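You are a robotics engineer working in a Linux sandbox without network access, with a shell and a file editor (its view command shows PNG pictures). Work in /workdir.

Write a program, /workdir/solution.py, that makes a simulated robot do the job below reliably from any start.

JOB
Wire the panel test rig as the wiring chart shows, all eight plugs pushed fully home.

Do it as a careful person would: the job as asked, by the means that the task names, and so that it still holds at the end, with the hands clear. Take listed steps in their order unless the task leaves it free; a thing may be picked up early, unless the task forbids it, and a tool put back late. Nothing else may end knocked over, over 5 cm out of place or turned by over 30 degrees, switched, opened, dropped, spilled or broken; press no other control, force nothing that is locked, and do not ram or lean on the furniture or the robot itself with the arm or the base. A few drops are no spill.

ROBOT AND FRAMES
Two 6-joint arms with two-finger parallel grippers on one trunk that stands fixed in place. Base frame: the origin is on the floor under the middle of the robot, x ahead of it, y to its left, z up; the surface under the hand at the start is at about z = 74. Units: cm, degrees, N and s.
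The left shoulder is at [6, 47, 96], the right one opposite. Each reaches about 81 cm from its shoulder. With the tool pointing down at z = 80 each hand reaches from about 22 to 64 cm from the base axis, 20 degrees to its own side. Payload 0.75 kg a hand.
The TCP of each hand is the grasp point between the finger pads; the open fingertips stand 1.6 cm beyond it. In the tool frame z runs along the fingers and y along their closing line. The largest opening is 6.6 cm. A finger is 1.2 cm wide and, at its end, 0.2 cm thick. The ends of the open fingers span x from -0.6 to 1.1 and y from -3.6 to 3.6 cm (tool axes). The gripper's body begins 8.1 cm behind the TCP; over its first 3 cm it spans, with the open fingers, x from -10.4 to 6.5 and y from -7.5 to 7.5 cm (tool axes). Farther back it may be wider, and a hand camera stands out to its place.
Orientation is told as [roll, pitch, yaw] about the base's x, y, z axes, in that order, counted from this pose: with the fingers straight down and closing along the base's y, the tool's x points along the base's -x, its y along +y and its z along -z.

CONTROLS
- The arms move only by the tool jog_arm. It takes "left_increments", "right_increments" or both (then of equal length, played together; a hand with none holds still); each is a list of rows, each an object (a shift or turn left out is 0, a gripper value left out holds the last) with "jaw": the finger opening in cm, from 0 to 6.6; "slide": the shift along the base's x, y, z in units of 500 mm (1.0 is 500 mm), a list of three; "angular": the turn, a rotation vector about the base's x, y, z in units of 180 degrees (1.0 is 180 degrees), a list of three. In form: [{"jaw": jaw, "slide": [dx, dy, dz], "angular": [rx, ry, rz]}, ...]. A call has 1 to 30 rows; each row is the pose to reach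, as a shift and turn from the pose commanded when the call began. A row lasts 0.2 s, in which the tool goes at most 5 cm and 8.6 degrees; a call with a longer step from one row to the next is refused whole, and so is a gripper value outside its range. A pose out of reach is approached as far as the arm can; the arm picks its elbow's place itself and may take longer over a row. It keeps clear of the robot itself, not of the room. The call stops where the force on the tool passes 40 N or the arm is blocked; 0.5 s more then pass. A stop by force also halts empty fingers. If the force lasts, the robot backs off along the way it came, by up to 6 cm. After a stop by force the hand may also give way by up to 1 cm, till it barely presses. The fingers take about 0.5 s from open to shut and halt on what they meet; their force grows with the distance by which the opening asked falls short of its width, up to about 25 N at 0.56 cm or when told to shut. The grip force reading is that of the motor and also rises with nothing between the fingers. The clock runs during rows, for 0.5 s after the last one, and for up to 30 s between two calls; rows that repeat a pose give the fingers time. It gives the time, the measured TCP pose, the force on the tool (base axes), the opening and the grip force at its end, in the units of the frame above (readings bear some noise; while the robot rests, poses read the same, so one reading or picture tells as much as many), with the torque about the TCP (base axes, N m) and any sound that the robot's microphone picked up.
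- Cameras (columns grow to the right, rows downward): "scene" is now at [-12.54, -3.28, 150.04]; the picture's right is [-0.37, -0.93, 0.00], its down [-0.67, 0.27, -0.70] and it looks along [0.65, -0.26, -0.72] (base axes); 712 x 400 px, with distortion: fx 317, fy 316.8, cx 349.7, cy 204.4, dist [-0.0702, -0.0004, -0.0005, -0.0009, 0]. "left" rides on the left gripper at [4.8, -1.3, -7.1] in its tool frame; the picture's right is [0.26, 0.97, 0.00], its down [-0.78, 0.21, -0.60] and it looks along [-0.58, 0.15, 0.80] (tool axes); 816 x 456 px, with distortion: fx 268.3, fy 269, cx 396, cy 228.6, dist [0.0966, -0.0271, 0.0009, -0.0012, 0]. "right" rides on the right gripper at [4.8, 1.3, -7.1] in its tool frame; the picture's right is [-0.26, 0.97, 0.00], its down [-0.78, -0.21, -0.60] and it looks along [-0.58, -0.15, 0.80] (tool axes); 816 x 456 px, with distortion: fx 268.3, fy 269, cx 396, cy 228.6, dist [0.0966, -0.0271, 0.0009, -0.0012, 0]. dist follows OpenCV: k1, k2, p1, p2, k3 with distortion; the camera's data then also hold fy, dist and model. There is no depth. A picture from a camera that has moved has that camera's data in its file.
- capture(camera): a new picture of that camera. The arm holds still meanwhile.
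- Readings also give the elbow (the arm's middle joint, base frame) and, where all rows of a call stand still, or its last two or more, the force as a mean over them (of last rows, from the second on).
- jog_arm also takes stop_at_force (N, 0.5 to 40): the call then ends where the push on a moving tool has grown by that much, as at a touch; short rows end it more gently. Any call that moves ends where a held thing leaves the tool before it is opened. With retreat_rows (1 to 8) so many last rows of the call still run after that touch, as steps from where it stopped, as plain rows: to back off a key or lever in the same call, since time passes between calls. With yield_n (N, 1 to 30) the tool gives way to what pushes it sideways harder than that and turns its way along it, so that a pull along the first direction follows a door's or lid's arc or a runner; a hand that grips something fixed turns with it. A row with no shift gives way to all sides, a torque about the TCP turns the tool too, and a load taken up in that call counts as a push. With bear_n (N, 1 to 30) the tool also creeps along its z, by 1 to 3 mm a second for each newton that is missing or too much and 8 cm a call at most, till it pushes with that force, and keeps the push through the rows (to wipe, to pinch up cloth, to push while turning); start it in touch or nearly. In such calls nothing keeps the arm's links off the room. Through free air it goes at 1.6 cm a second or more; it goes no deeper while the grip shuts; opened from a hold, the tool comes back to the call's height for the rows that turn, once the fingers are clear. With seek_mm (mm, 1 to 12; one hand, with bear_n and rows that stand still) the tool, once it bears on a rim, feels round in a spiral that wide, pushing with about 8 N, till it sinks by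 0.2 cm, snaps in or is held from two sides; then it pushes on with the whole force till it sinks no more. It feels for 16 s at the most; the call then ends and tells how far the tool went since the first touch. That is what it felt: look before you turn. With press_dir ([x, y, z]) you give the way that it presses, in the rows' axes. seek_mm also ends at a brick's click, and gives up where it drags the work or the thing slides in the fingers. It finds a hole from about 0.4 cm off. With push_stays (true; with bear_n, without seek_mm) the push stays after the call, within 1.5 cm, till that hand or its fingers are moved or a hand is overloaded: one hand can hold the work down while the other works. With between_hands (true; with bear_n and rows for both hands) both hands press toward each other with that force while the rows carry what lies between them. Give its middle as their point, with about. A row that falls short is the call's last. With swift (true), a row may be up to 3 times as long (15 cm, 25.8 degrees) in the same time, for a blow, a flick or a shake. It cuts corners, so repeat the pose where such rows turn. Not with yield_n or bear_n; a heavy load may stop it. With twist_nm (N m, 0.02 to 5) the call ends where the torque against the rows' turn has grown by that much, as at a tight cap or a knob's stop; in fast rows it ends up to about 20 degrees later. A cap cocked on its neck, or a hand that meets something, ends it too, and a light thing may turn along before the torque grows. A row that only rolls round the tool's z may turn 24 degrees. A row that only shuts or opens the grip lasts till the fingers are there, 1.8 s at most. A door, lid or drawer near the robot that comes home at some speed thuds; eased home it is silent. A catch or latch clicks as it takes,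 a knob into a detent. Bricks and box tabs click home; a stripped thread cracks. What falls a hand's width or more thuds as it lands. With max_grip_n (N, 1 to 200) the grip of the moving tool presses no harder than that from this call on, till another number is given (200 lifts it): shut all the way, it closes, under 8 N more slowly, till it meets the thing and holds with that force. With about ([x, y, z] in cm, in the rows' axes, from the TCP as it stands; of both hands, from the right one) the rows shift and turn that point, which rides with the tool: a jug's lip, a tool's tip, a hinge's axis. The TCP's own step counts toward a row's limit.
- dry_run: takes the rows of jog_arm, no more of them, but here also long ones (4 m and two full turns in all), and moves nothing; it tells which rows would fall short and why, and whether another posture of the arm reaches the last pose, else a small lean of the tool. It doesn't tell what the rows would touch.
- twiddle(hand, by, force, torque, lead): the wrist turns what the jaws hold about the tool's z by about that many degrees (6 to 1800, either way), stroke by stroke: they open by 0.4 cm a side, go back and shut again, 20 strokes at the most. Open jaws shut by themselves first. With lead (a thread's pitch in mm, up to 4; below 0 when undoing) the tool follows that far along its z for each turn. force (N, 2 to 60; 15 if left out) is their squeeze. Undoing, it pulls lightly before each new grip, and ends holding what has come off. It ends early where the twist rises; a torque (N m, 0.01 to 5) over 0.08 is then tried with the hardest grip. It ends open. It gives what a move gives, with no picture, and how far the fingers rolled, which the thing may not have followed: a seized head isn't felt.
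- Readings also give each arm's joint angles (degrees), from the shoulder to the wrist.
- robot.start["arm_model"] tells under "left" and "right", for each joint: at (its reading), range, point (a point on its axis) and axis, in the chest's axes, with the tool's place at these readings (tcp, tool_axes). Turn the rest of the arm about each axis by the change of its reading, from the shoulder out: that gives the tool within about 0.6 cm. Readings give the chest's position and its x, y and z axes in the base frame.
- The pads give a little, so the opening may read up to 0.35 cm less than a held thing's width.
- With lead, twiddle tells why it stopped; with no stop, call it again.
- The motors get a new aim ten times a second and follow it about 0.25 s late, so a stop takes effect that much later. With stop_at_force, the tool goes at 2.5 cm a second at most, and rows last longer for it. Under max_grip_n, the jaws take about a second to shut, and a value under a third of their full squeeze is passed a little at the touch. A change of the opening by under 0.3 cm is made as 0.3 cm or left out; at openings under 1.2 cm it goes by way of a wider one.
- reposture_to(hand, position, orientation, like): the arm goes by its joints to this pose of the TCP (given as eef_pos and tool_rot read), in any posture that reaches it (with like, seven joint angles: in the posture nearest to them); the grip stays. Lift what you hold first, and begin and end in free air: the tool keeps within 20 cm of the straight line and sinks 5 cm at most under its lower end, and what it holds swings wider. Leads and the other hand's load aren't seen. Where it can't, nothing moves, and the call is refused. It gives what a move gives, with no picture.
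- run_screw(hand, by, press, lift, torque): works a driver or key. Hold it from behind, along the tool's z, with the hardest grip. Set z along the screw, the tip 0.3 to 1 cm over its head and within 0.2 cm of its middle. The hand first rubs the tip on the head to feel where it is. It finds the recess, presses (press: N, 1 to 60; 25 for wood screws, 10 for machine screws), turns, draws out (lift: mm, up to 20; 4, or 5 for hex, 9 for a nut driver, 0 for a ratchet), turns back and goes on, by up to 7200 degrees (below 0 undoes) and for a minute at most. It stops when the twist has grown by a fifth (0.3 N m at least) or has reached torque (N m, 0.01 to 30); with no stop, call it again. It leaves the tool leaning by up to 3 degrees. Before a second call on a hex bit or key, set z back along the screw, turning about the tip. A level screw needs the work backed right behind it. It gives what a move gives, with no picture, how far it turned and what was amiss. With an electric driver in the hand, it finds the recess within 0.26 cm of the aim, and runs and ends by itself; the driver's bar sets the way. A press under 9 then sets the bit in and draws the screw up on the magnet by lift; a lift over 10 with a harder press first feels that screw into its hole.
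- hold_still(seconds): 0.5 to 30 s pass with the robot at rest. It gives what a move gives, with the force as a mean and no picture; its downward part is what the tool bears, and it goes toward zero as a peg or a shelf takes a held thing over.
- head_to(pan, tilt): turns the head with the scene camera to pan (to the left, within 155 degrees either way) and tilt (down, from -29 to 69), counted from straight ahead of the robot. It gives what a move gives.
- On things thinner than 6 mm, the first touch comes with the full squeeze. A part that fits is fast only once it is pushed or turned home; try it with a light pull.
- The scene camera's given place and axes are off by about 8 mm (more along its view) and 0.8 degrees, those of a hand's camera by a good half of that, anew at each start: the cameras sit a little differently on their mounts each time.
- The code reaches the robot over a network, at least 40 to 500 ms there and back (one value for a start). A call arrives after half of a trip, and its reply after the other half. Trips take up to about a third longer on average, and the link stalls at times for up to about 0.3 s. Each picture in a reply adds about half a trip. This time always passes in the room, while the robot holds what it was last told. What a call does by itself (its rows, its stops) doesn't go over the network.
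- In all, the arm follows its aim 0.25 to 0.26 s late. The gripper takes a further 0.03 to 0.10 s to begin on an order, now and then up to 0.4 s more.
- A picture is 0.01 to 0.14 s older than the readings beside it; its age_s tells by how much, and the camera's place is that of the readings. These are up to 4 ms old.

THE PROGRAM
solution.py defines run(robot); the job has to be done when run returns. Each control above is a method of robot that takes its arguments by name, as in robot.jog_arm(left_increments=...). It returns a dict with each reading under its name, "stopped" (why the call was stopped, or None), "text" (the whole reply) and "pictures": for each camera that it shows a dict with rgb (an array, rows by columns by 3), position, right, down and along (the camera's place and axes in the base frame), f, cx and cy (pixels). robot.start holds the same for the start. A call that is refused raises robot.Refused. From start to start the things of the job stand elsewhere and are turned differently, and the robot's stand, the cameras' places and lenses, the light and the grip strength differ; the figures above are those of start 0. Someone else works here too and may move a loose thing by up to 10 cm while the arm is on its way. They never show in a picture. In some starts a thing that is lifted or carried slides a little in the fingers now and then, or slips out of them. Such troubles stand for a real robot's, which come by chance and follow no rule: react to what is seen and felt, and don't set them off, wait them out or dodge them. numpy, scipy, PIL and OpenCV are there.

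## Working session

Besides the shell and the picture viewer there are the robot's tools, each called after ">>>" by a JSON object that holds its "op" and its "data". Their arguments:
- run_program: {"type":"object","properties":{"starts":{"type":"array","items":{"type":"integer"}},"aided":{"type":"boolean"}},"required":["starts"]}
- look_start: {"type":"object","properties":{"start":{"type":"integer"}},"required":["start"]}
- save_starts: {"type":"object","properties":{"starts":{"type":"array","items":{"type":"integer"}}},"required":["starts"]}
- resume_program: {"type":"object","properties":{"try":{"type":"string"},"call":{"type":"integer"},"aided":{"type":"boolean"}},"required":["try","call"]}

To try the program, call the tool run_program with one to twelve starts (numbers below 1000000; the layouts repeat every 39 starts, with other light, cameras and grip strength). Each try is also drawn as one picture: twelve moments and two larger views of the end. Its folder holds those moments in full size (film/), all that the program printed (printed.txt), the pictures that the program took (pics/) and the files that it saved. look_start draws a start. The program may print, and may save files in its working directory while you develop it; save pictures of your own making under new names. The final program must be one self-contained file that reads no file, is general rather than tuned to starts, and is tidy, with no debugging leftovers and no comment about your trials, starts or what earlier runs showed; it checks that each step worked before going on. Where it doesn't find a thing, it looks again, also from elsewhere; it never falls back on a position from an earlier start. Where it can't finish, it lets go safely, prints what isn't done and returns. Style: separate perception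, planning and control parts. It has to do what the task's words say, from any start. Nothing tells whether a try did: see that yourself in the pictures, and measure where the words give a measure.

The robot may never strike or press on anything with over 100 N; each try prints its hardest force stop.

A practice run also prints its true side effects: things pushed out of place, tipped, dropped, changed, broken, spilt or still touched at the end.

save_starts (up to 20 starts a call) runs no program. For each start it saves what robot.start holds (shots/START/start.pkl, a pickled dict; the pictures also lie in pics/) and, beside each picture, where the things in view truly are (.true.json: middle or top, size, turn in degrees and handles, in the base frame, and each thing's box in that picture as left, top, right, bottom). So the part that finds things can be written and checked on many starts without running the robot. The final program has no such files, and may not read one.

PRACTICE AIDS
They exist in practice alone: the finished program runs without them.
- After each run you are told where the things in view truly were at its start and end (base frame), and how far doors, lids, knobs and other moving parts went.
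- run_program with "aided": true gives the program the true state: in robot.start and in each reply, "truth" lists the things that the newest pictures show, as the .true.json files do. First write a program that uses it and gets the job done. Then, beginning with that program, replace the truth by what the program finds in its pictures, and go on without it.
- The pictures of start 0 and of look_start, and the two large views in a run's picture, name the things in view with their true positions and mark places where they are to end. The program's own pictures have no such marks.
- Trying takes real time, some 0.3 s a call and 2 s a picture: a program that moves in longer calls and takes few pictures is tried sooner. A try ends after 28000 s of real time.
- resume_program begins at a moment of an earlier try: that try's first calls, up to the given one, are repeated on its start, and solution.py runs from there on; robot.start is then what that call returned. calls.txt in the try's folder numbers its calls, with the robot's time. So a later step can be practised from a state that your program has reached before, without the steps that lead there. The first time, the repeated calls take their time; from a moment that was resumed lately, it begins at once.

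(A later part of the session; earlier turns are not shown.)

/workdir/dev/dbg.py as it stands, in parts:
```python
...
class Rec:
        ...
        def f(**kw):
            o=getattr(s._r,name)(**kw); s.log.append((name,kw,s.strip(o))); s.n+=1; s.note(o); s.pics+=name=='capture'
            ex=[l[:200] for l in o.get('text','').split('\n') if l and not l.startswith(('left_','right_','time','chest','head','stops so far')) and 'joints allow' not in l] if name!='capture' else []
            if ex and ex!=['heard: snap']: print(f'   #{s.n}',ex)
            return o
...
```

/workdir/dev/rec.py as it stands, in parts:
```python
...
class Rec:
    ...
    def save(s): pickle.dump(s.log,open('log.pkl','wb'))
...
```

```bash
cd /workdir && dev/brief.sh 031_start142 | cut -c1-900; grep -n -E "MOVE|Setback|inspect|stopped|heard|survey|hover|took" runs/031_start142/trace.txt | cut -c1-260 | sed -n 20,140p
```

```text
== 031_start142
 rR(-6,5,0)![ok 7st 24N 0.02*] wR(-6,-5,0)![MISS 8st 32N -0.18]<pic16 like 0.427 ink 1.5><held 13deg -0.05 -0.52>
     #70 ['stopped in row 5 (right hand): the force on the tool passed its limit at 40 N (the readings are from after the stop); the commanded pose is now the measured one']
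     #71 ['heard: pop']
  Setback: stopped in row 5 (right hand): the force on the tool passed its limit at 40 N (the readings are from after the stop); the commanded pose is now the measured one.
<pic17 like 0.160 ink 3.1> wR(-4,-4,0)![ok 6st 20N -0.01*] bL(-6,23,-0)>(-13,10) bL(-6,32,12)>(-8,18) bR(-13,10,-31)>(-5,-3) bR(-6,18,21)>(-5,2) bR(-5,-3,-11)!
     #169 ['stopped in row 9 (right hand): the held thing left the tool; the commanded pose is now the measured one']
  Setback: stopped in row 9 (right hand): the held thing left the tool; the commanded pose is now the measured one.
 bR(-6,-5,-13)!<pic40 like 0.792 ink 3.2><pic40 like 0.793 ink 3.2>[ok 8st 28N 0.68*] bR(-5,2,36)!{B}[ok 7st 24N 0.03*] rL(-6,14,-2)!{B}[ok 6st 22N 0.04*] yR(-6,-22,1)>(-8,-7) yR(-6,-32,-28)>(-10,-13) yR(-7,-8,10)>(-13,8) yR(-10,-13,-15)!{B}[MISS 10st 35N -0.13][MISS 10st 34N -0.37][MISS 9st 31N -0.38][MISS 9st 33N -0.39]
  Setback: the yellow plug does not go into tester KEYS.
 yR(-10,-13,-18)!{B}[ok 7st 20N 0.06*] yR/30(-12,10,26)![ok 6st 20N 0.03*] wR(-1,-14,3)!
     #472 ['stopped in row 5 (right hand): the force on the tool passed its limit at 51 N (the readings are from after the stop); the commanded pose is now the measured one']
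  Setback: stopped in row 5 (right hand): the force on the tool passed its limit at 51 N (the readings are from after the stop); the commanded pose is now the measured one.
     #475 ['heard: pop']
 wR/30(-1,-14,3)!<hover None>
  Setback: the white plug is not where it was.
 wR/30(-1,-14,1)!<hover None>
  Setback: the white plug is not where it was.
 wR(-1,-14,2)!{B}[ok 7st 30N 0.05*]<insp -0.29 q0.95>{B}[ok 10st 33N -0.04]<insp -0.04 q0.23><insp -0.08 q0.21>
  All eight plugs are home.
  calls 592 MB 180 pics 107 cpu 57 time 1018.3

59:MOVE blue left lean 20 (-6.27 22.51 0.60 | 0.0 0.1 -0.3) -> (-12.63 10.41 0.60 | 0.0 0.0 -24.7) end None
61:   hover (-6.34 22.52 0.60 | -0.1 0.0 0.0) q1.00 TRUE (-7.85 31.56 0.60|0 90) (-7.84 22.55 0.60|0 90)
62:   #116 took gap 2.5 held [ 0.   -0.29  0.    0.01  0.   -0.11]
65:#123 t=197 pic26 survey r(-5.9,13.8,-5,q0.9) b(-12.5,10.4,-29,q0.9) b(-6.3,31.5,12,q1.0) y(-5.6,-31.5,1,q1.0) y(-5.9,-22.5,1,q1.0) b(-12.5,10.6,-27,q1.0) w(-5.6,-14.0,-1,q0.9)
66:MOVE blue left lean 20 (-6.27 31.52 0.60 | -0.0 0.1 11.8) -> (-7.55 17.63 0.60 | 0.0 0.0 -15.1) end None
68:   hover (-6.36 31.61 0.59 | -0.0 0.2 13.3) q1.00 TRUE (-7.94 31.35 0.60|14 90) (-13.84 11.14 0.60|-28 88)
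69:   #129 took gap 2.5 held [ 0.    0.08  0.   -0.12  0.   -0.15]
72:#136 t=221 pic29 survey r(-5.8,13.8,-4,q1.0) b(-12.5,10.5,-31,q0.8) b(-7.2,17.4,-26,q0.9) b(-12.6,10.4,-33,q0.8) y(-5.6,-31.5,1,q1.0) y(-5.9,-22.5,1,q0.9) b(-7.1,17.4,-25,q0.8) b(-12.6,10.4,-32,q0.7) w(-5.6,-14.0,-2,q1.0)
73:MOVE blue right lean 20 (-12.55 10.50 0.59 | 0.1 0.2 -31.4) -> (-5.05 -3.37 0.60 | 0.0 0.0 -15.2) end None
75:   hover (-12.55 10.42 0.59 | 0.1 0.2 -31.4) q1.00 TRUE (-8.58 18.02 0.60|-25 90) (-13.85 11.24 0.60|-31 89)
76:   #142 took gap 2.5 held [ 0.   -0.17  0.   -0.01  0.   -0.12]
79:#149 t=246 pic32 survey r(-5.6,14.0,-1,q1.0) b(-4.9,-3.6,-21,q1.0) b(-6.3,18.2,21,q0.8) b(-4.9,-3.6,-21,q1.0) y(-5.6,-31.4,1,q1.0) y(-5.9,-22.5,-0,q1.0) b(-4.9,-3.6,-20,q1.0) w(-5.5,-14.0,-2,q0.9)
80:MOVE blue right lean 20 (-6.31 18.24 0.60 | 0.1 -0.0 21.1) -> (-5.00 1.88 0.60 | 0.0 0.0 -4.8) end None
82:   hover (-6.31 18.23 0.60 | -0.0 0.1 20.8) q1.00 TRUE (-7.77 17.75 0.60|21 90) (-6.34 -3.01 0.60|-20 90)
83:   #155 took gap 2.5 held [ 0.    0.24  0.   -0.27  0.   -0.2 ]
86:#162 t=270 pic35 survey r(-5.6,13.9,-2,q1.0) b(-4.6,1.8,-11,q1.0) b(-5.1,-3.3,-11,q1.0) y(-5.6,-31.4,1,q1.0) y(-5.8,-22.5,0,q1.0) b(-4.6,1.8,-12,q0.9) b(-5.1,-3.4,-11,q1.0) w(-5.5,-13.9,-1,q0.9)
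87:MOVE blue right lean 20 (-5.13 -3.34 0.60 | 0.2 0.2 -10.6) -> (0.00 -18.00 3.20 | 0.0 0.0 0.0) end 1
89:   hover (-5.15 -3.37 0.60 | 0.1 0.1 -10.9) q1.00 TRUE (-6.12 2.10 0.60|-12 89) (-6.54 -3.02 0.60|-10 90)
90:   #168 took gap 2.5 held [ 0.    0.15  0.   -0.1   0.   -0.09]
91:   #169 ['stopped in row 9 (right hand): the held thing left the tool; the commanded pose is now the measured one']
92:Setback: stopped in row 9 (right hand): the held thing left the tool; the commanded pose is now the measured one.
95:#176 t=293 pic38 survey r(-5.6,13.9,-2,q1.0) b(-4.6,1.8,-12,q1.0) b(-5.8,-5.2,-13,q1.0) r(-5.5,14.1,1,q1.0) y(-5.6,-31.4,0,q1.0) y(-5.8,-22.5,0,q1.0) b(-4.6,1.8,-12,q1.0) b(-5.8,-5.3,-14,q1.0) w(-5.6,-14.0,-1,q1.0)
96:MOVE blue right lean 20 (-5.82 -5.24 0.60 | 0.3 0.2 -13.2) -> (0.00 -18.00 3.20 | 0.0 0.0 0.0) end 1
98:   hover (-5.85 -5.31 0.60 | 0.2 0.0 -13.5) q1.00 TRUE (-6.12 2.10 0.60|-13 89) (-7.28 -4.94 0.60|-13 90)
99:   #182 took gap 2.5 held [ 0.    0.16  0.   -0.12  0.    0.04]
107:   inspect blue (0.02 -17.99 3.19 | -0.1 0.3 -0.8) q1.00 TRUE (-5.87 1.45 0.60|36 90) (-1.54 -17.97 3.30|-1 87)
110:#205 t=339 pic43 survey r(-5.6,14.0,-2,q1.0) b(-4.7,2.3,36,q1.0) y(-5.8,-31.5,1,q1.0) y(-6.0,-22.5,0,q1.0) b(-4.6,2.3,35,q1.0) w(-1.5,-14.2,27,q0.6) w(-2.3,-8.6,77,q0.5) w(-7.4,-17.9,-157,q0.7)
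111:MOVE blue right lean 20 (-4.75 2.31 0.60 | 0.3 0.0 35.6) -> (0.00 -1.80 3.20 | 0.0 0.0 0.0) end 0
113:   hover (-4.70 2.33 0.60 | 0.1 0.1 35.9) q1.00 TRUE (-5.87 1.45 0.60|36 90) (-1.54 -17.97 3.30|-1 87)
114:   #211 took gap 2.5 held [ 0.    0.42  0.   -0.19  0.   -0.13]
123:   inspect blue (0.04 -1.81 3.19 | -0.2 0.4 0.3) q1.00 TRUE (-1.42 -1.77 3.30|0 87) (-1.44 -17.87 3.30|-2 88)
126:#239 t=400 pic48 survey r(-5.7,14.0,-2,q1.0) w(-2.5,-14.4,71,q0.5) y(-5.7,-31.4,1,q1.0) y(-5.9,-22.5,-0,q1.0)
127:MOVE red left lean 20 (-5.65 13.97 0.65 | -0.0 0.0 -1.9) -> (0.00 27.50 3.20 | 0.0 0.0 0.0) end 0
129:   hover (-5.62 13.99 0.65 | 0.2 0.0 -1.6) q1.00 TRUE (-6.89 14.04 0.60|-2 90) (-1.31 9.03 3.20|0 91)
130:   #245 took gap 1.22 held [ 0.    0.16  0.   -0.09  0.   -0.06]
139:   inspect red (0.01 27.50 3.20 | 2.3 0.0 0.6) q1.00 TRUE (-1.33 27.44 3.20|0 90) (-1.40 8.93 3.20|0 91)
142:#272 t=459 pic53 survey y(-5.7,-31.4,1,q1.0) y(-5.9,-22.4,1,q1.0) w(-1.5,-14.0,40,q0.6)
143:MOVE yellow right lean 20 (-5.93 -22.42 0.60 | -0.0 0.0 1.1) -> (-7.61 -7.46 0.60 | 0.0 0.0 22.7) end None
145:   hover (-5.98 -22.40 0.60 | -0.4 0.0 1.5) q1.00 TRUE (-7.26 -22.47 0.60|2 90) (-7.10 -31.47 0.60|2 90)
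146:   #278 took gap 1.09 held [ 0.    0.22  0.   -0.17  0.   -0.03]
149:#285 t=484 pic56 survey y(-7.4,-7.3,33,q1.0) y(-5.7,-31.6,-28,q0.9) y(-7.3,-7.1,31,q0.9) w(-0.7,-14.2,5,q0.8)
150:MOVE yellow right lean 20 (-5.71 -31.59 0.60 | -0.0 0.0 -28.4) -> (-10.01 -13.17 0.60 | 0.0 0.0 -7.0) end None
152:   hover (-5.78 -31.63 0.60 | -0.4 0.1 -27.7) q1.00 TRUE (-8.51 -7.79 0.60|31 89) (-6.91 -31.07 0.60|-27 90)
153:   #291 took gap 1.12 held [ 0.    0.7   0.   -0.44  0.   -0.11]
156:#298 t=508 pic59 survey y(-7.4,-7.7,10,q0.9) y(-9.7,-12.9,2,q1.0) y(-8.5,-7.9,4,q0.7) w(-0.8,-14.2,4,q0.8)
157:MOVE yellow right lean 20 (-7.43 -7.67 0.60 | 0.0 0.0 10.2) -> (-12.59 8.49 0.60 | 0.0 0.0 20.5) end None
159:   hover (-7.50 -7.61 0.60 | -0.3 0.0 7.1) q1.00 TRUE (-8.71 -7.80 0.60|7 88) (-11.02 -12.94 0.60|3 88)
160:   #304 took gap 1.09 held [ 0.    0.7   0.   -0.35  0.   -0.18]
163:#311 t=532 pic62 survey y(-12.6,8.5,26,q1.0) y(-12.7,8.4,27,q1.0) y(-9.6,-12.9,-15,q1.0) w(-0.7,-14.2,4,q0.8)
164:MOVE yellow right lean 20 (-9.64 -12.90 0.60 | -0.1 0.0 -15.1) -> (0.00 3.80 3.20 | 0.0 0.0 0.0) end 1
166:   hover (-9.71 -12.93 0.60 | -0.4 0.1 -14.3) q0.97 TRUE (-13.69 7.92 0.60|26 90) (-10.93 -12.64 0.60|-14 89)
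167:   #317 took gap 1.09 held [ 0.    0.5   0.   -0.25  0.   -0.09]
190:Setback: the yellow plug does not go into tester KEYS.
193:#406 t=683 pic69 survey y(-12.0,10.0,33,q0.9) y(-11.9,10.0,33,q1.0) y(-9.8,-12.8,-18,q1.0) w(-0.9,-14.2,3,q0.9)
194:MOVE yellow right lean 20 (-9.78 -12.79 0.60 | -0.1 0.0 -18.2) -> (0.00 3.80 3.20 | 0.0 0.0 0.0) end 1
196:   hover (-9.80 -12.74 0.60 | -0.4 0.1 -17.2) q0.99 TRUE (-12.91 9.33 0.60|33 90) (-11.03 -12.34 0.60|-17 88)
197:   #412 took gap 1.09 held [ 0.   -0.14  0.   -0.05  0.    0.  ]
206:   inspect yellow (0.02 3.80 3.20 | -1.4 0.0 0.1) q1.00 TRUE (-12.92 9.43 0.60|25 90) (-1.21 3.74 3.20|0 89)
209:#440 t=742 pic74 survey y(-11.9,10.0,25,q0.9) y(-11.9,10.0,26,q1.0) w(-0.9,-14.2,2,q0.9)
210:MOVE yellow right lean 30 (-11.89 9.97 0.60 | 0.1 0.0 25.7) -> (0.00 17.50 3.20 | 0.0 0.0 0.0) end 0
212:   hover (-11.88 9.95 0.60 | -0.3 0.0 24.8) q0.99 TRUE (-12.92 9.43 0.60|25 90) (-1.21 3.74 3.20|0 89)
213:   #446 took gap 1.09 held [ 0.   0.4  0.  -0.2  0.  -0.1]
220:   inspect yellow (0.02 17.50 3.20 | 0.1 0.0 -0.2) q1.00 TRUE (-1.15 17.44 3.20|0 90) (-1.21 3.74 3.20|0 90)
223:#467 t=786 pic79 survey w(-0.9,-14.2,3,q0.9)
224:MOVE white right lean 20 (-0.93 -14.19 0.60 | -0.0 0.1 2.9) -> (0.00 -25.00 3.20 | 0.0 0.0 0.0) end 1
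226:   hover (-0.98 -14.10 0.60 | 0.1 0.1 4.7) q0.99 TRUE (-1.62 -7.17 3.10|-2 92) (-2.40 -14.19 0.60|4 90)
227:   #472 ['stopped in row 5 (right hand): the force on the tool passed its limit at 51 N (the readings are from after the stop); the commanded pose is now the measured one']
228:Setback: stopped in row 5 (right hand): the force on the tool passed its limit at 51 N (the readings are from after the stop); the commanded pose is now the measured one.
229:   #475 ['heard: pop']
232:#479 t=806 pic82 survey w(-0.9,-14.2,3,q0.8)
233:MOVE white right lean 30 (-0.95 -14.16 0.60 | -0.0 0.1 3.3) -> (0.00 -25.00 3.20 | 0.0 0.0 0.0) end 1
235:   hover None TRUE (-1.62 -7.17 3.10|-2 92) (-2.40 -14.19 0.60|4 90)
236:Setback: the white plug is not where it was.
239:#488 t=820 pic85 survey w(-0.9,-14.2,1,q0.9)
240:MOVE white right lean 30 (-0.91 -14.24 0.60 | -0.0 0.1 1.3) -> (0.00 -25.00 3.20 | 0.0 0.0 0.0) end 1
242:   hover None TRUE (-1.62 -7.17 3.10|-2 92) (-2.40 -14.19 0.60|4 90)
243:Setback: the white plug is not where it was.
246:#497 t=834 pic88 survey y(-14.0,16.3,62,q0.5) w(-1.0,-14.2,2,q0.9)
247:MOVE white right lean 20 (-0.96 -14.20 0.60 | -0.0 0.1 2.0) -> (0.00 -25.00 3.20 | 0.0 0.0 0.0) end 1
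249:   hover (-0.98 -14.11 0.60 | 0.1 0.1 4.3) q1.00 TRUE (-1.62 -7.17 3.10|-2 92) (-2.40 -14.19 0.60|4 90)
250:   #505 took gap 1.5 held [ 0.    0.03  0.   -0.03  0.    0.05]
259:   inspect white (0.04 -24.98 3.21 | 5.1 -0.1 0.5) q0.92 TRUE (-1.62 -7.17 3.10|-2 92) (-1.51 -24.97 3.30|-1 87)
261:   inspect red (0.00 9.00 3.20 | -0.8 0.0 -0.6) q1.00 TRUE (-1.33 27.44 3.20|0 90) (-1.30 8.93 3.20|-1 90)
263:   inspect white (-0.29 -7.16 3.35 | 3.3 -1.8 -1.0) q0.95 TRUE (-1.62 -7.17 3.10|-2 92) (-1.51 -24.97 3.30|-1 87)
266:#539 t=912 pic95 survey 
269:   #549 took gap 1.5 held [ 0.    0.03  0.   -0.21  0.   -0.14]
274:   inspect white (0.01 -7.19 3.22 | 4.6 -0.4 0.5) q0.92 TRUE (-1.42 -7.27 3.20|0 90) (-1.51 -24.97 3.30|-1 88)
276:   inspect red (0.01 9.00 3.20 | -0.5 0.0 -0.6) q1.00 TRUE (-1.23 27.44 3.20|0 90) (-1.30 8.93 3.20|-1 90)
278:   inspect blue (-0.04 -18.00 3.20 | 1.0 0.0 0.2) q0.23 TRUE (-1.42 -1.87 3.20|1 91) (-2.41 -19.19 0.60|-4 90)
280:   inspect blue (-0.08 -18.00 3.20 | 1.7 0.0 -0.0) q0.21 TRUE (-1.42 -1.87 3.20|1 91) (-2.41 -19.19 0.60|-4 90)
283:#577 t=980 pic102 survey 
285:   inspect blue (-0.03 -1.81 3.20 | 0.2 -0.1 1.2) q1.00 TRUE (-1.42 -1.87 3.20|1 91) (-2.41 -19.19 0.60|-4 90)
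287:   inspect red (0.01 27.50 3.19 | 0.8 0.1 0.7) q1.00 TRUE (-1.23 27.44 3.20|0 90) (-1.30 8.93 3.20|-1 90)
289:   inspect yellow (-0.00 3.80 3.20 | -0.4 -0.1 -0.1) q1.00 TRUE (-1.05 17.44 3.20|0 90) (-1.11 3.74 3.20|0 90)
291:   inspect yellow (0.02 17.50 3.20 | 0.6 -0.0 0.1) q1.00 TRUE (-1.05 17.44 3.20|0 90) (-1.11 3.74 3.20|0 90)
293:   inspect white (-0.08 -24.97 3.33 | -0.7 -0.2 -0.8) q0.97 TRUE (-1.42 -7.27 3.20|0 90) (-1.51 -24.97 3.30|-1 88)
```

View /workdir/runs/031_start142/film.png

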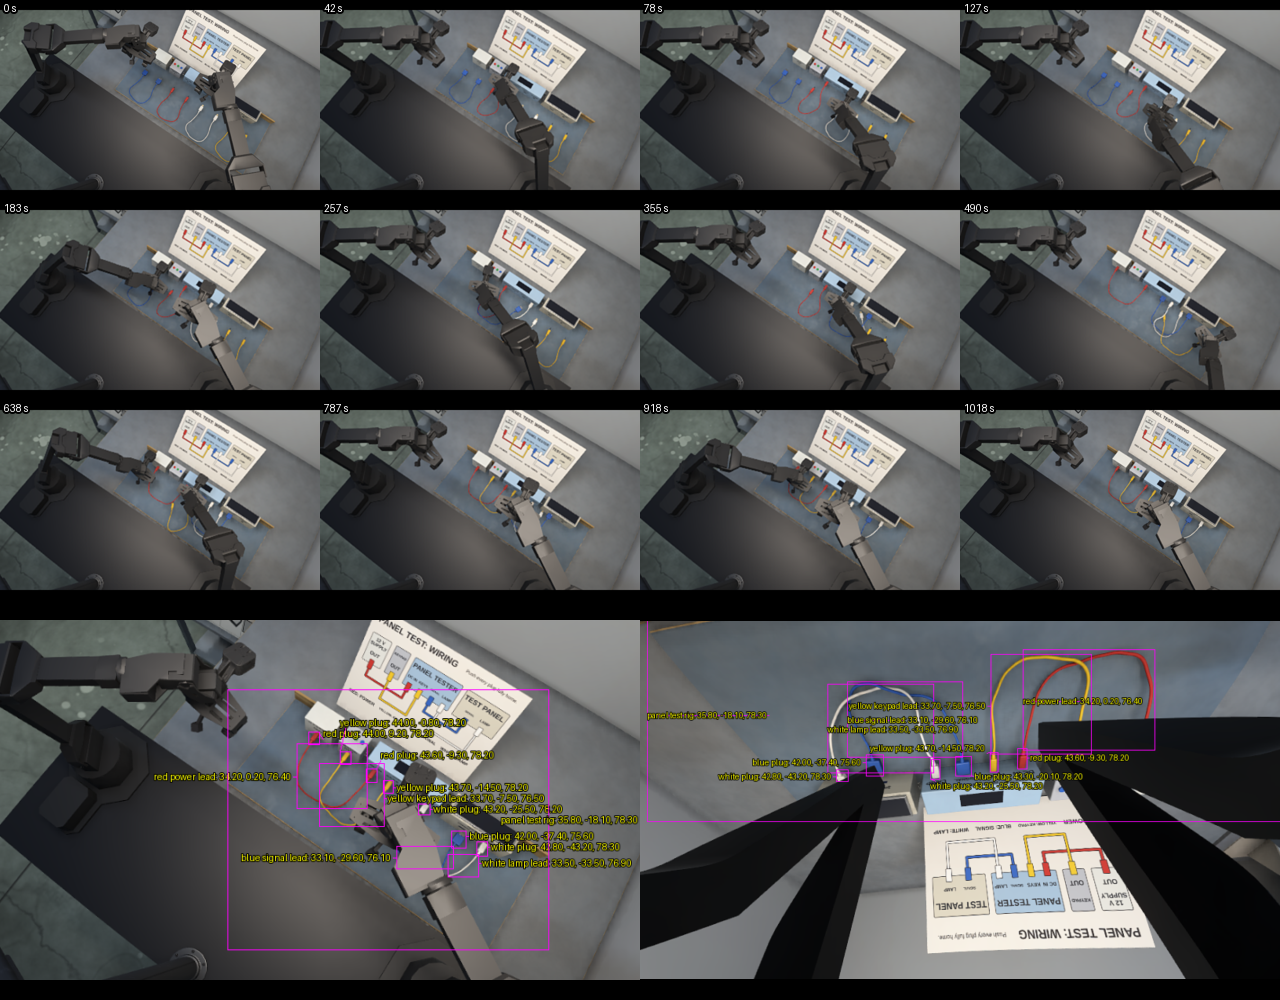

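```bash
cd /workdir && sed -n '24,58p;99,109p;167,206p;226,231p' runs/031_start142/trace.txt | grep -v survey | cut -c1-330
```

```text
   #43 pic13 r like 0.963 ink 9.3 [-0.03  0.07  0.02 -0.01  0.   -0.02] 
MOVE white right lean 20 (-6.42 -4.62 0.60 | 0.1 0.1 0.2) -> (0.00 -7.20 3.20 | 0.0 0.0 0.0) end 0
   #45 pic14 r like 0.989 ink 6.9 [ 0.06  0.1   0.    0.05 -0.06  0.02] 
   hover (-6.50 -4.49 0.60 | 0.0 0.2 0.2) q0.99 TRUE (-7.85 -4.50 0.60|0 90) (-7.85 -13.50 0.60|0 90)
   #49 took gap 1.5 held [ 0.    0.32  0.   -0.28  0.   -0.23]
   #52 pic15 r like 0.988 ink 2.1 [-0.07 -0.   -0.04  0.02  0.01  0.06] 
   heldfit q0.86
   held change [ 0.    1.73  0.    0.    0.   -0.06] plug (-2.52 -7.46 2.90 | 0.0 2.1 -0.2) TRUE (-3.85 -7.50 2.90|-1 89) (-7.85 -13.50 0.60|0 90)
   creep (-1.23 -7.15 3.26)   creep (-1.02 -7.24 3.10)   creep (-0.94 -7.18 3.11)   before press (-0.94 -7.18 3.11 | -0.2 0.2 0.1) F 9
   #65 press False -0.86/9 -0.76/9 -0.72/11 -0.69/13 -0.51/15 -0.41/18 -0.22/23 -0.18/32 -0.18/9 (-0.18 -7.22 3.45 | -0.1 0.2 0.2) 1.5
   #68 pic16 r like 0.427 ink 1.5 [0. 0. 0. 0. 0. 0.] NOT LOCATED
   heldfit q0.76
   held change [ 0.02 13.49 -0.07 -0.05  0.01 -0.52] plug (-3.36 -7.85 3.17 | -0.5 14.1 -0.7) TRUE (-1.70 -7.15 3.50|2 82) (-7.07 -13.84 0.60|1 90)
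   #70 ['stopped in row 5 (right hand): the force on the tool passed its limit at 40 N (the readings are from after the stop); the commanded pose is now the measured one']
   #71 ['heard: pop']
Setback: stopped in row 5 (right hand): the force on the tool passed its limit at 40 N (the readings are from after the stop); the commanded pose is now the measured one.
   #81 pic17 l like 0.160 ink 3.1 [0. 0. 0. 0. 0. 0.] NOT LOCATED
   #81 pic17 l like 0.951 ink 8.3 [ 0.11 -0.05  1.65  1.56 -0.14 -0.06] 
   #83 pic18 r like 0.969 ink 8.9 [ 0.07 -0.01  0.11  0.04  0.04 -0.02] 
MOVE white right lean 20 (-3.83 -4.43 0.60 | 0.1 0.1 0.4) -> (0.00 -7.20 3.20 | 0.0 0.0 0.0) end 0
   #85 pic19 r like 0.990 ink 6.3 [ 0.11  0.15 -0.    0.05 -0.02 -0.  ] 
   hover (-3.86 -4.40 0.59 | -0.0 0.2 0.7) q0.99 TRUE (-5.30 -4.38 0.60|1 90) (-7.07 -13.84 0.60|0 90)
   #89 took gap 1.5 held [ 0.    0.39  0.   -0.28  0.   -0.04]
   #92 pic20 r like 0.988 ink 2.1 [-0.11  0.04  0.   -0.02  0.03  0.04] 
   heldfit q0.86
   held change [-0.    0.86  0.    0.    0.   -0.01] plug (-2.51 -7.47 2.87 | -0.5 1.5 -0.1) TRUE (-3.89 -7.43 2.90|0 90) (-7.07 -13.84 0.60|-2 90)
   creep (-1.23 -7.19 3.14)   creep (-1.07 -7.14 3.23)   creep (-0.95 -7.18 3.15)   before press (-0.95 -7.18 3.15 | 0.0 0.3 -0.1) F 9
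   #103 press True -0.82/9 -0.71/10 -0.57/10 -0.49/16 -0.47/20 -0.02/18* -0.01/4 (-0.01 -7.20 3.33 | 0.3 -0.3 0.1) 1.5
   #107 pic21 r like 0.984 ink 12.4 [ 0.05 -0.14 -0.01 -0.03  0.03  0.03] 
   inspect white (0.04 -7.20 3.22 | 4.1 -0.4 0.0) q0.93 TRUE (-1.40 -7.14 3.30|0 88) (-6.97 -13.84 0.60|0 90)
   #109 pic22 l like 0.871 ink 6.9 [-0.   -0.03  0.03 -0.01 -0.03 -0.01] 
   #110 pic23 r like 0.936 ink 7.2 [-0.03 -0.05 -0.04  0.03  0.   -0.02] 
   #182 took gap 2.5 held [ 0.    0.16  0.   -0.12  0.    0.04]
   #185 pic40 r like 0.792 ink 3.2 [0. 0. 0. 0. 0. 0.] NOT LOCATED
   #185 pic40 r like 0.793 ink 3.2 [0. 0. 0. 0. 0. 0.] NOT LOCATED
   heldfit q0.95
   held change [ 0.04 -0.8   0.05 -0.03 -0.   -0.02] plug (-2.67 -18.11 3.00 | -0.2 -0.4 0.1) TRUE (-5.90 1.61 0.60|29 90) (-4.02 -18.04 3.00|1 90)
   creep (-1.18 -17.93 3.14)   creep (-1.13 -18.05 3.15)   creep (-0.78 -17.96 3.17)   before press (-0.78 -17.96 3.17 | -0.2 0.2 0.0) F 9
   #198 press True -0.74/10 -0.68/9 -0.57/13 -0.51/17 -0.40/22 -0.18/20 -0.11/28 0.67/24* 0.68/-1 (0.68 -18.10 3.47 | 0.3 -0.9 -0.2) 2.5
   #202 pic41 r like 0.983 ink 6.7 [ 0.21 -0.07 -0.82 -0.68  0.26  0.06] 
   inspect blue (0.02 -17.99 3.19 | -0.1 0.3 -0.8) q1.00 TRUE (-5.87 1.45 0.60|36 90) (-1.54 -17.97 3.30|-1 87)
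   #204 pic42 l like 0.914 ink 3.1 [-0.02  0.01 -0.02  0.   -0.02  0.01] 
   #205 pic43 r like 0.939 ink 7.0 [-0.2  -0.08  0.07  0.04 -0.05 -0.03] 
   #317 took gap 1.09 held [ 0.    0.5   0.   -0.25  0.   -0.09]
   #322 brace (-8.75 31.00 0.09 | -179.6 10.7 -179.9) [-5.8  6.7 21.9]
   #324 pic64 r like 0.990 ink 1.9 [-0.05 -0.04 -0.02 -0.03  0.01 -0.01] 
   heldfit q1.00
   held change [-0.09 -1.48  0.06  0.07  0.    0.  ] plug (-3.02 3.87 3.02 | -0.2 -1.3 0.1) TRUE (-13.79 8.02 0.60|23 90) (-4.22 3.78 3.00|0 92)
   creep (-1.80 3.71 3.07)   creep (-1.49 3.80 3.31)   creep (-1.27 3.87 3.24)   before press (-1.27 3.87 3.24 | 0.0 -0.0 -0.1) F 5
   #339 press False -1.25/5 -1.14/6 -1.02/10 -0.66/10 -0.51/15 -0.45/20 -0.42/23 -0.35/27 -0.31/30 -0.16/35 -0.13/2 (-0.13 3.85 3.25 | -0.2 -0.4 -0.1) 1.09
   #342 pic65 r like 0.991 ink 1.6 [-0.12 -0.05 -0.1  -0.03  0.03 -0.01] 
   heldfit q1.00
   held change [-0.13  1.4   0.13 -0.04  0.   -0.06] plug (-3.17 3.90 3.98 | 0.7 0.7 0.2) TRUE (-13.21 8.93 0.60|26 90) (-4.32 3.88 4.00|0 89)
   creep (-1.73 3.87 3.18)   creep (-1.49 3.77 3.16)   creep (-1.20 3.82 3.20)   before press (-1.20 3.82 3.20 | 0.1 0.1 0.4) F 3
   #357 press False -1.16/4 -1.13/6 -1.10/9 -1.01/11 -0.62/14 -0.52/20 -0.48/24 -0.45/28 -0.38/31 -0.36/34 -0.37/4 (-0.37 3.88 3.25 | -0.2 -0.2 0.3) 1.09
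   #360 pic66 r like 0.991 ink 1.6 [-0.04 -0.08 -0.1  -0.03  0.03  0.01] 
   heldfit q0.90
   held change [ 0.01  0.56 -0.14 -0.01 -0.01 -0.06] plug (-3.03 3.97 3.80 | 0.9 -0.0 0.2) TRUE (-12.91 9.23 0.60|26 90) (-4.22 3.98 3.80|-1 89)
   creep (-1.82 3.82 3.21)   creep (-1.57 3.79 3.10)   creep (-1.22 3.89 3.19)   before press (-1.22 3.89 3.19 | -0.0 0.1 0.1) F 6
   #374 press False -1.14/4 -1.03/6 -0.98/9 -0.66/9 -0.54/17 -0.50/19 -0.46/24 -0.42/27 -0.40/31 -0.38/2 (-0.38 3.85 3.22 | -0.2 -0.1 0.3) 1.09
   #377 pic67 r like 0.992 ink 1.6 [ 0.09 -0.07  0.06 -0.05 -0.02 -0.01] 
   heldfit q0.85
   held change [ 0.03  1.75 -0.06 -0.03 -0.   -0.04] plug (-3.08 3.99 4.03 | 0.8 0.9 0.2) TRUE (-12.92 9.43 0.60|23 90) (-4.22 3.98 4.10|-1 89)
   creep (-1.77 3.84 3.18)   creep (-1.55 3.88 3.19)   creep (-1.25 3.81 3.13)   before press (-1.25 3.81 3.13 | -0.2 0.1 -0.1) F 6
   #391 press False -1.17/7 -1.02/6 -0.98/9 -0.89/12 -0.61/13 -0.56/19 -0.50/24 -0.44/28 -0.35/33 -0.39/2 (-0.39 3.81 3.30 | -0.2 -0.2 -0.0) 1.09
   unbrace (-8.58 30.90 0.06 | -179.3 11.0 -179.8) [-4.9  5.7 22.2]
Setback: the yellow plug does not go into tester KEYS.
   #405 pic68 l like 0.847 ink 3.1 [ 0.05  0.02  0.05 -0.04  0.01 -0.01] 
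   #406 pic69 r like 0.890 ink 5.4 [ 0.06  0.16  0.19 -0.04  0.02  0.01] 
MOVE yellow right lean 20 (-9.78 -12.79 0.60 | -0.1 0.0 -18.2) -> (0.00 3.80 3.20 | 0.0 0.0 0.0) end 1
   #408 pic70 r like 0.979 ink 6.6 [ 0.13  0.02 -0.02  0.05 -0.01 -0.01] 
   hover (-9.80 -12.74 0.60 | -0.4 0.1 -17.2) q0.99 TRUE (-12.91 9.33 0.60|33 90) (-11.03 -12.34 0.60|-17 88)
   #412 took gap 1.09 held [ 0.   -0.14  0.   -0.05  0.    0.  ]
   #417 brace (-8.88 32.04 0.06 | -179.7 10.3 -180.0) [-6.4  6.  21.9]
   #419 pic71 r like 0.991 ink 1.9 [-0.13 -0.07 -0.04  0.03 -0.02  0.01] 
   heldfit q1.00
   held change [-0.02  0.42 -0.06 -0.02 -0.   -0.05] plug (-3.06 3.87 3.14 | 0.1 0.4 -0.2) TRUE (-12.91 9.33 0.60|31 90) (-4.22 3.88 3.20|-1 89)
   creep (-1.80 3.81 3.21)   creep (-1.47 3.87 3.23)   creep (-1.24 3.79 3.26)   before press (-1.24 3.79 3.26 | 0.0 -0.1 -0.1) F 3
   #431 press True -1.06/7 -0.92/7 -0.63/8 -0.52/15 -0.39/16 -0.34/18 0.06/20* 0.06/1 (0.06 3.80 3.30 | -0.0 -0.2 0.0) 1.09
   unbrace (-8.77 32.00 0.08 | -179.7 10.5 -180.0) [-8.7  9.2 21.7]
   #437 pic72 r like 0.968 ink 10.3 [ 0.07  0.12  0.02 -0.04  0.03  0.04] 
   inspect yellow (0.02 3.80 3.20 | -1.4 0.0 0.1) q1.00 TRUE (-12.92 9.43 0.60|25 90) (-1.21 3.74 3.20|0 89)
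   hover (-0.98 -14.10 0.60 | 0.1 0.1 4.7) q0.99 TRUE (-1.62 -7.17 3.10|-2 92) (-2.40 -14.19 0.60|4 90)
   #472 ['stopped in row 5 (right hand): the force on the tool passed its limit at 51 N (the readings are from after the stop); the commanded pose is now the measured one']
Setback: stopped in row 5 (right hand): the force on the tool passed its limit at 51 N (the readings are from after the stop); the commanded pose is now the measured one.
   #475 ['heard: pop']
   #478 pic81 l like 0.851 ink 3.1 [ 0.01  0.   -0.01  0.   -0.01  0.  ] 
   #479 pic82 r like 0.858 ink 4.4 [ 0.   -0.04 -0.06  0.01 -0.   -0.  ] 
```

```bash
cd /workdir && cat dev/replay.py | head -60; cat dev/t38.py; grep -h "inspect" runs/0{18,19,2}*/trace.txt | sed -E 's/.*inspect (\w+) .* q([0-9.]+).*/\1 \2/' | awk '{k=$1" "int($2*10)/10; c[k]++} END{for(k in c) print k,c[k]}' | sort
```

```text
"""Replays a logged try through the library up to a picture number; hooks can look inside."""
import sys,glob,pickle,time; sys.path.insert(0,'dev')
import lib
from lib import *
from PIL import Image
np.set_printoptions(suppress=True,precision=2,linewidth=220)
class Stop(BaseException): pass
class Fake:
    class Refused(Exception): pass
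    def __init__(s,run,last=999):
        s.log=pickle.load(open(run+'/log.pkl','rb')); s.start=s.log[0][2]; s.i=0; s.pics=0; s.last=last
        s.files=[f for f in sorted(glob.glob(f'{run}/pics/*.png'),key=lambda f:int(f.split('/')[-1].split('_')[0])) if '/000_' not in f]
    def __getattr__(s,name):
        def f(**kw):
            s.i+=1
            if s.i>=len(s.log): raise Stop()
            n,_,o=s.log[s.i]
            if n!=name: print('DIVERGED at',s.i,n,name); raise Stop()
            if n=='capture':
                s.pics+=1
                if s.pics>s.last: raise Stop()
                for p in o['pictures'].values(): p['rgb']=np.array(Image.open(s.files[s.pics-1]).convert('RGB'))
            return o
        return f
def deg(d): return np.r_[np.degrees(d[:3]),d[3:]]
def grab(run,pics):
    """The inputs of every locate call on these pictures."""
    R=Fake(run,max(pics)); out=[]; orig=Hand.locate
    def loc(h,view,tool,joints,plugs):
        if R.pics in pics:
            e,_,d=h.calibration.expect(h.side,tool,joints); out.append((R.pics,view,e,d,list(plugs)))
        return orig(h,view,tool,joints,plugs)
    Hand.locate=loc
    try: lib.run(R)
    except Stop: pass
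    Hand.locate=orig
    return out
import glob,re,os,collections,numpy as np,sys,pickle
T=collections.defaultdict(list)
for d in sorted(glob.glob('runs/02[1-9]_*')+glob.glob('runs/03*')):
    if not os.path.exists(d+'/log.pkl') or '024_start82' in d: continue
    if len(sys.argv)>1 and d[5:8]<sys.argv[1]: continue
    L=pickle.load(open(d+'/log.pkl','rb'))
    f=d+'/trace.txt' if os.path.exists(d+'/trace.txt') else d+'/printed.txt'
    for l in open(f):
        if l.startswith('MOVE'):
            g=re.match(r'MOVE (\w+) (\w+) lean (\d+) .* -> \((\S+) (\S+) \S+ \| (\S+) ',l)
            if g: key=(g[1],float(g[5]),g[2])
        elif ' press ' in l and '#' in l:
            t=re.findall(r'(-?\d+\.\d+)/(-?\d+)(\*?)',l); n=int(re.search(r'#(\d+)',l)[1])
            if float(t[0][0])>-.55 or len(t)<3: continue
            p=[float(a) for a in re.search(r'\((\S+) (\S+) (\S+) \| (\S+) (\S+) (\S+)\)',l).groups()]
            s=key[2]; F=np.array([L[i][2][s+'_force'] for i in (n-2,n-1)]).mean(0); dz=L[n-1][2][s+'_eef_pos'][2]-L[n][2][s+'_eef_pos'][2]
            pk=max(int(a[1]) for a in t)
            T[key].append((pk,'*' in l,p[1]-key[1],p[2]-3.2+dz,p[4],p[5],*F))
np.set_printoptions(suppress=True,precision=2,linewidth=200)
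print('key n | peak dy dz pitch yaw Fx Fy Fz')
for k in sorted(T):
    A=np.array(T[k],float); hard=(A[:,0]>26)|(A[:,1]==0)
    print(k,'easy',(~hard).sum(),A[~hard].mean(0)[[0,2,3,4,5,6,7,8]],'sd',A[~hard].std(0)[[2,3]])
    for a in A[hard]: print('        hard',a[[0,1,2,3,4,5,6,7,8]])
blue 0.9 9
blue 1 117
red 0.9 1
red 1 121
white 0.8 2
white 0.9 57
white 1 32
yellow 1 121grep: runs/018*/trace.txt: No such file or directory
grep: runs/019*/trace.txt: No such file or directory
```

```bash
cd /workdir && cat > dev/sheet.py <<'E'
import sys,glob,os
from PIL import Image, ImageDraw
d=glob.glob('runs/'+sys.argv[1]+'*')[0]
files=[f for f in sorted(glob.glob(f'{d}/pics/*.png'),key=lambda f:int(f.split('/')[-1].split('_')[0])) if '/000_' not in f]
ns=[int(a) for a in sys.argv[2:]]
h=320
W=Image.new('RGB',(816*2,h*((len(ns)+1)//2)))
for i,n in enumerate(ns):
    im=Image.open(files[n-1]).convert('RGB').crop((0,0,816,h)); ImageDraw.Draw(im).text((4,4),f'pic{n} '+os.path.basename(files[n-1]),fill=(255,255,0))
    W.paste(im,((i%2)*816,(i//2)*h))
W.save('dev/sheet.png')
E
python3 dev/sheet.py 031_start142 39 40 41 43 64 66 71 80
```

```text
(no output)
```

View /workdir/dev/sheet.png

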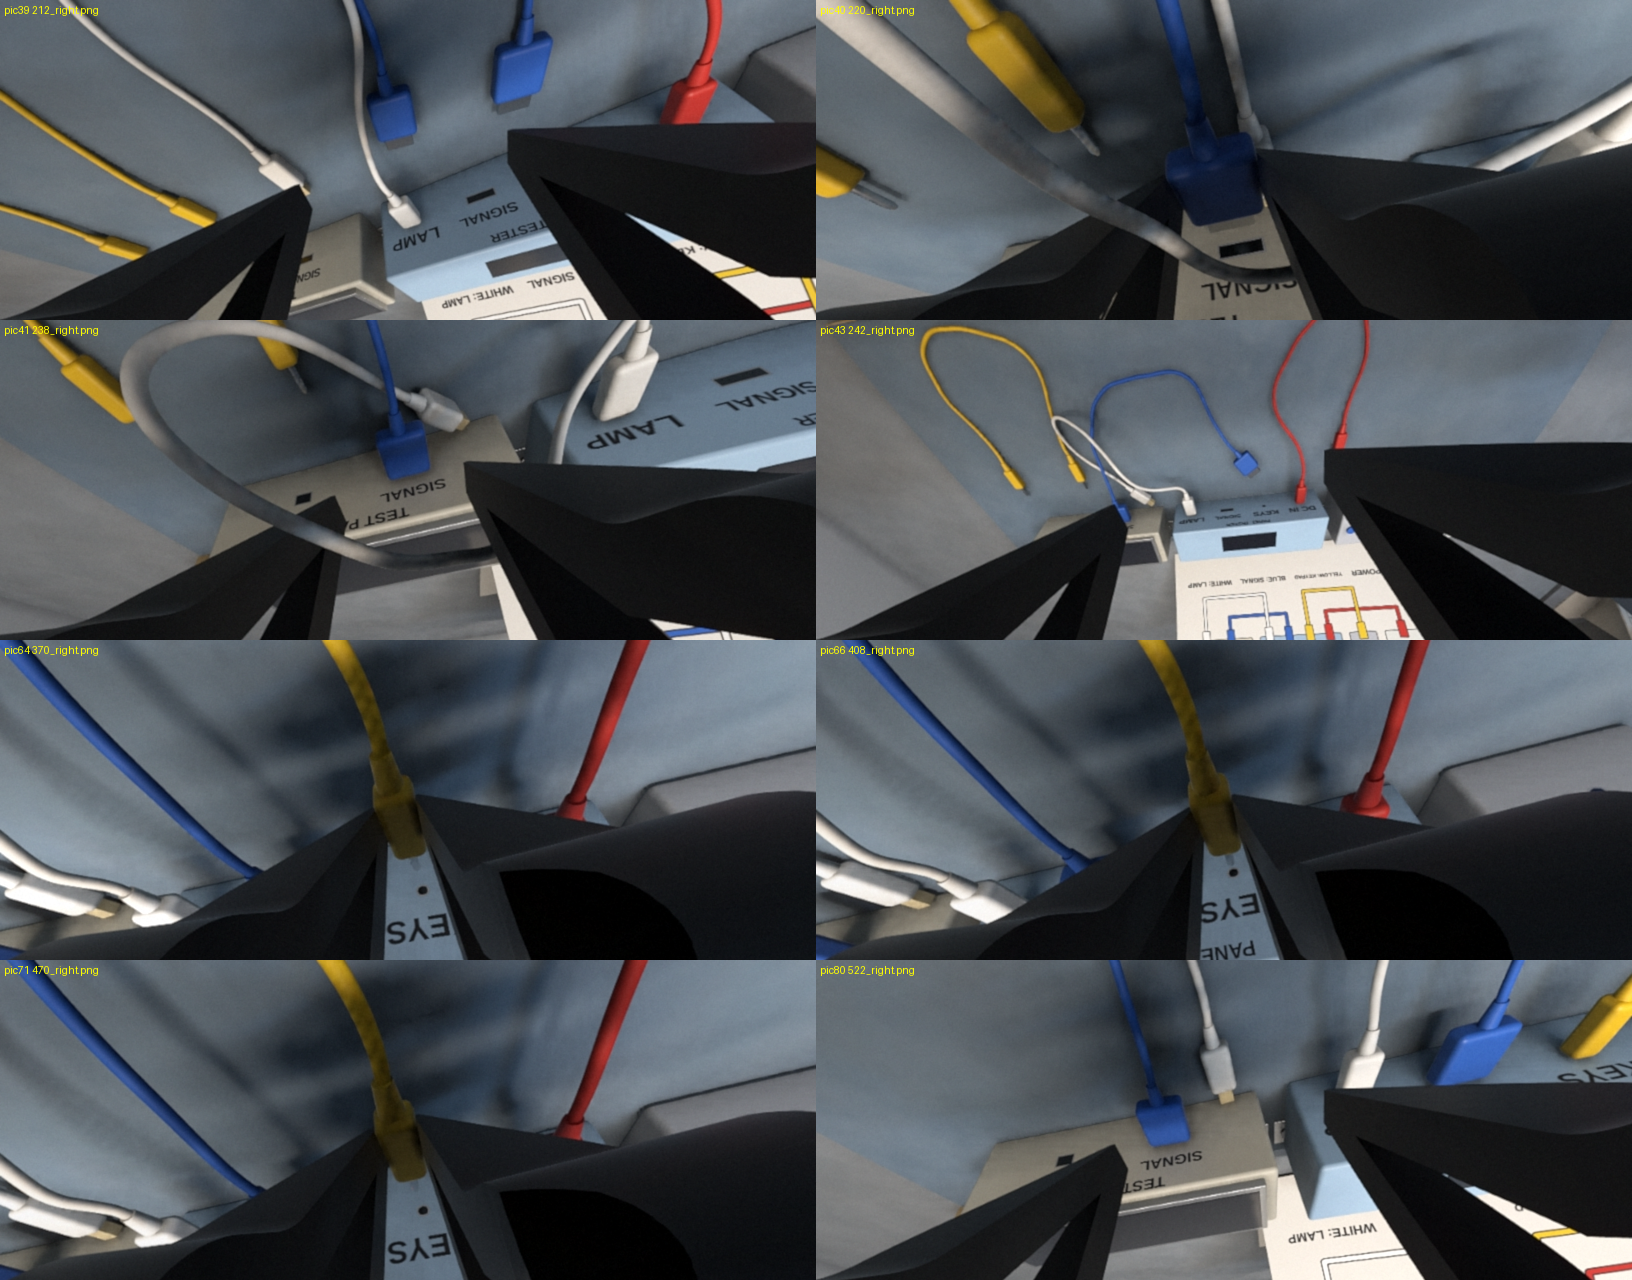

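```bash
cd /workdir && ls runs | sed -E 's/_.*//' | sort | uniq -c | tail -14 | tr '\n' ' '; python3 dev/t38.py | cut -c1-150; ls dev | tr '\n' ' '
```

```text
      1 018       1 019       1 020       6 021       7 022       8 023       8 024       8 025       8 026       8 027       8 028       8 029       8 030       2 031 key n | peak dy dz pitch yaw Fx Fy Fz
('blue', -18.0, 'right') easy 30 [ 20.    -0.01   0.08  -0.36  -0.01 -18.62  -2.31  -3.42] sd [0.02 0.05]
        hard [ 30.     1.    -0.01   0.17  -0.1    0.1  -24.75  -1.3   -3.7 ]
        hard [ 31.     1.     0.01   0.15  -0.1    0.   -25.7   -2.9   -3.35]
        hard [ 30.     1.    -0.02   0.19   0.     0.2  -24.95  -1.2   -2.75]
        hard [ 30.     0.    -0.06   0.25  -0.7   -0.1  -25.65  -4.95  -6.  ]
        hard [ 24.     0.    -0.07   0.25  -0.6    0.1  -20.65  -2.1   -9.9 ]
        hard [ 26.     0.    -0.03   0.33  -0.7    0.2  -24.    -3.2   -5.45]
        hard [ 28.     1.    -0.1    0.29  -0.9   -0.2  -25.5   -2.2   -6.95]
('blue', -1.8, 'right') easy 34 [ 21.82  -0.02   0.08  -0.34  -0.11 -20.51  -5.19  -2.33] sd [0.02 0.05]
        hard [10.    0.   -0.09  0.   -0.4   0.1  -7.65  5.75 -7.85]
        hard [ 6.    0.   -0.6   0.01  0.3  -0.1  -4.65  7.   -7.95]
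        hard [ 35.     0.     0.06   0.16   0.1    0.   -30.85 -10.25   0.05]
        hard [ 35.     0.     0.04   0.07  -0.2    0.1  -33.2   -9.75   1.6 ]
        hard [ 30.     0.     0.06   0.3   -0.3    0.1  -29.8   -9.8   -0.2 ]
        hard [ 34.     0.     0.     0.2   -0.2    0.1  -27.95  -4.85  -6.3 ]
        hard [ 32.     1.    -0.01   0.17   0.    -0.1  -27.8   -5.8   -5.  ]
('red', 9.0, 'left') easy 3 [ 21.67   0.    -0.01  -0.4    0.2  -20.53   8.98  -1.72] sd [0.02 0.02]
('red', 9.0, 'right') easy 33 [ 20.67   0.01   0.03  -0.34  -0.06 -19.59  -7.54  -0.94] sd [0.02 0.03]
        hard [ 27.     1.     0.02   0.01  -0.     0.2  -22.05 -10.95   0.05]
('red', 27.5, 'left') easy 27 [ 20.93   0.     0.08  -0.4    0.13 -19.89   5.12  -3.43] sd [0.04 0.08]
        hard [ 23.     0.     0.08   0.6   -1.     0.3  -22.1    4.3   -5.3 ]
        hard [ 22.     0.     0.1    0.37  -1.1    0.2  -20.1    4.2   -7.5 ]
        hard [ 29.     1.    -0.01   0.07  -0.5    0.1  -23.95   5.85  -7.  ]
        hard [ 30.     1.    -0.07   0.27  -0.4   -0.1  -28.4    5.95  -3.1 ]
('red', 27.5, 'right') easy 8 [ 21.25   0.04   0.02  -0.49  -0.1  -19.86  -9.73   0.9 ] sd [0.01 0.02]
('white', -25.0, 'right') easy 34 [ 20.59  -0.     0.1   -0.43  -0.01 -19.17  -1.16  -3.29] sd [0.02 0.07]
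        hard [ 16.     0.    -0.02   0.03  -0.1    0.1  -16.2    1.15  -4.3 ]
        hard [ 12.     0.     0.03  -0.07  -0.6   -0.4  -11.1   -2.1   -4.65]
        hard [ 28.     1.    -0.01   0.23   0.1    0.2  -23.65  -3.6   -4.65]
        hard [ 28.     1.    -0.02   0.22  -0.2    0.1  -24.05  -2.65  -4.65]
        hard [ 19.     0.     0.    -0.    -0.1   -0.1  -16.5   -0.15  -4.8 ]
        hard [ 30.     1.     0.     0.25  -0.2    0.1  -26.8   -0.85  -3.9 ]
('white', -7.2, 'right') easy 37 [ 19.89   0.01   0.07  -0.37  -0.04 -18.79  -4.26  -3.09] sd [0.02 0.05]
        hard [ 16.     0.     0.01   0.02  -0.2   -0.2  -15.25  -2.25  -6.35]
        hard [ 14.     0.     0.    -0.01  -0.2    0.   -13.1   -0.2   -4.95]
        hard [ 32.     0.    -0.02   0.24   0.2    0.2  -27.7   -4.65  -3.7 ]
('yellow', 3.8, 'left') easy 1 [ 24.    -0.01   0.09  -0.2    0.2  -22.95   8.8   -2.25] sd [0. 0.]
('yellow', 3.8, 'right') easy 33 [ 20.42   0.02   0.06  -0.26  -0.13 -19.52  -6.4   -2.75] sd [0.02 0.03]
        hard [ 28.     1.     0.03   0.17  -0.5    0.3  -25.5   -4.95  -2.85]
        hard [ 32.     1.    -0.01   0.15  -0.8    0.3  -31.4   -8.1   -4.85]
        hard [ 32.     1.     0.     0.09   0.2   -0.3  -25.6   -7.45  -3.35]
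        hard [ 37.     0.     0.04   0.11  -0.2    0.4  -31.95  -7.7   -1.5 ]
        hard [ 35.     0.     0.05   0.1   -0.4   -0.1  -32.45  -9.7   -3.9 ]
        hard [ 34.     0.     0.08   0.1   -0.2    0.3  -32.15 -10.35  -0.8 ]
        hard [ 31.     0.     0.05   0.07  -0.1    0.3  -29.1   -7.9   -2.25]
        hard [ 33.     0.     0.01   0.09  -0.2   -0.   -30.55  -9.5   -2.5 ]
('yellow', 17.5, 'left') easy 8 [ 22.    -0.02   0.05  -0.34   0.14 -20.84   7.61  -2.49] sd [0.03 0.04]
        hard [ 28.     0.     0.15   0.27  -0.9   -0.1  -22.05   2.95 -11.3 ]
        hard [ 30.     0.     0.09   0.28  -1.3   -0.2  -25.8    6.8   -3.25]
('yellow', 17.5, 'right') easy 28 [ 20.89   0.03   0.06  -0.3   -0.14 -19.99  -8.94  -0.67] sd [0.03 0.04]
D37.pkl base.py blob.py brief.sh build.sh chk120.png chk137.png chk142.png dbg.py e1.py e2.py e3.py e4.py ed.py findcases.pkl fing.py font.pkl hard.pkl layouts.pkl lib.py loc.py m0.pkl m1.pkl mkfont.py mkfont2.py mktpl.py mont.py mosaic.py mosaic2.py mountcal.py odd.sh plot.py plug.py poses.pkl rec.py replay.py rv.py sfm.py sheet.png sheet.py shotposes.pkl solution_32of32.py solution_clean_v2.py src sum.py t1.py t10.py t11.py t12.py t13.py t14.py t15.py t16.py t17.py t18.py t19.py t2.py t20.py t21.py t22.py t23.py t24.py t25.py t26.py t27.py t28.py t3.py t30.py t31.py t32.py t33.py t34.py t35.py t36.py t37.py t38.py t4.py t5.py t6.py t7.py t8.py t9.py tb.py tb2.py tpl.py x0.py x1.py x2.py x3.py x4.py 
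```

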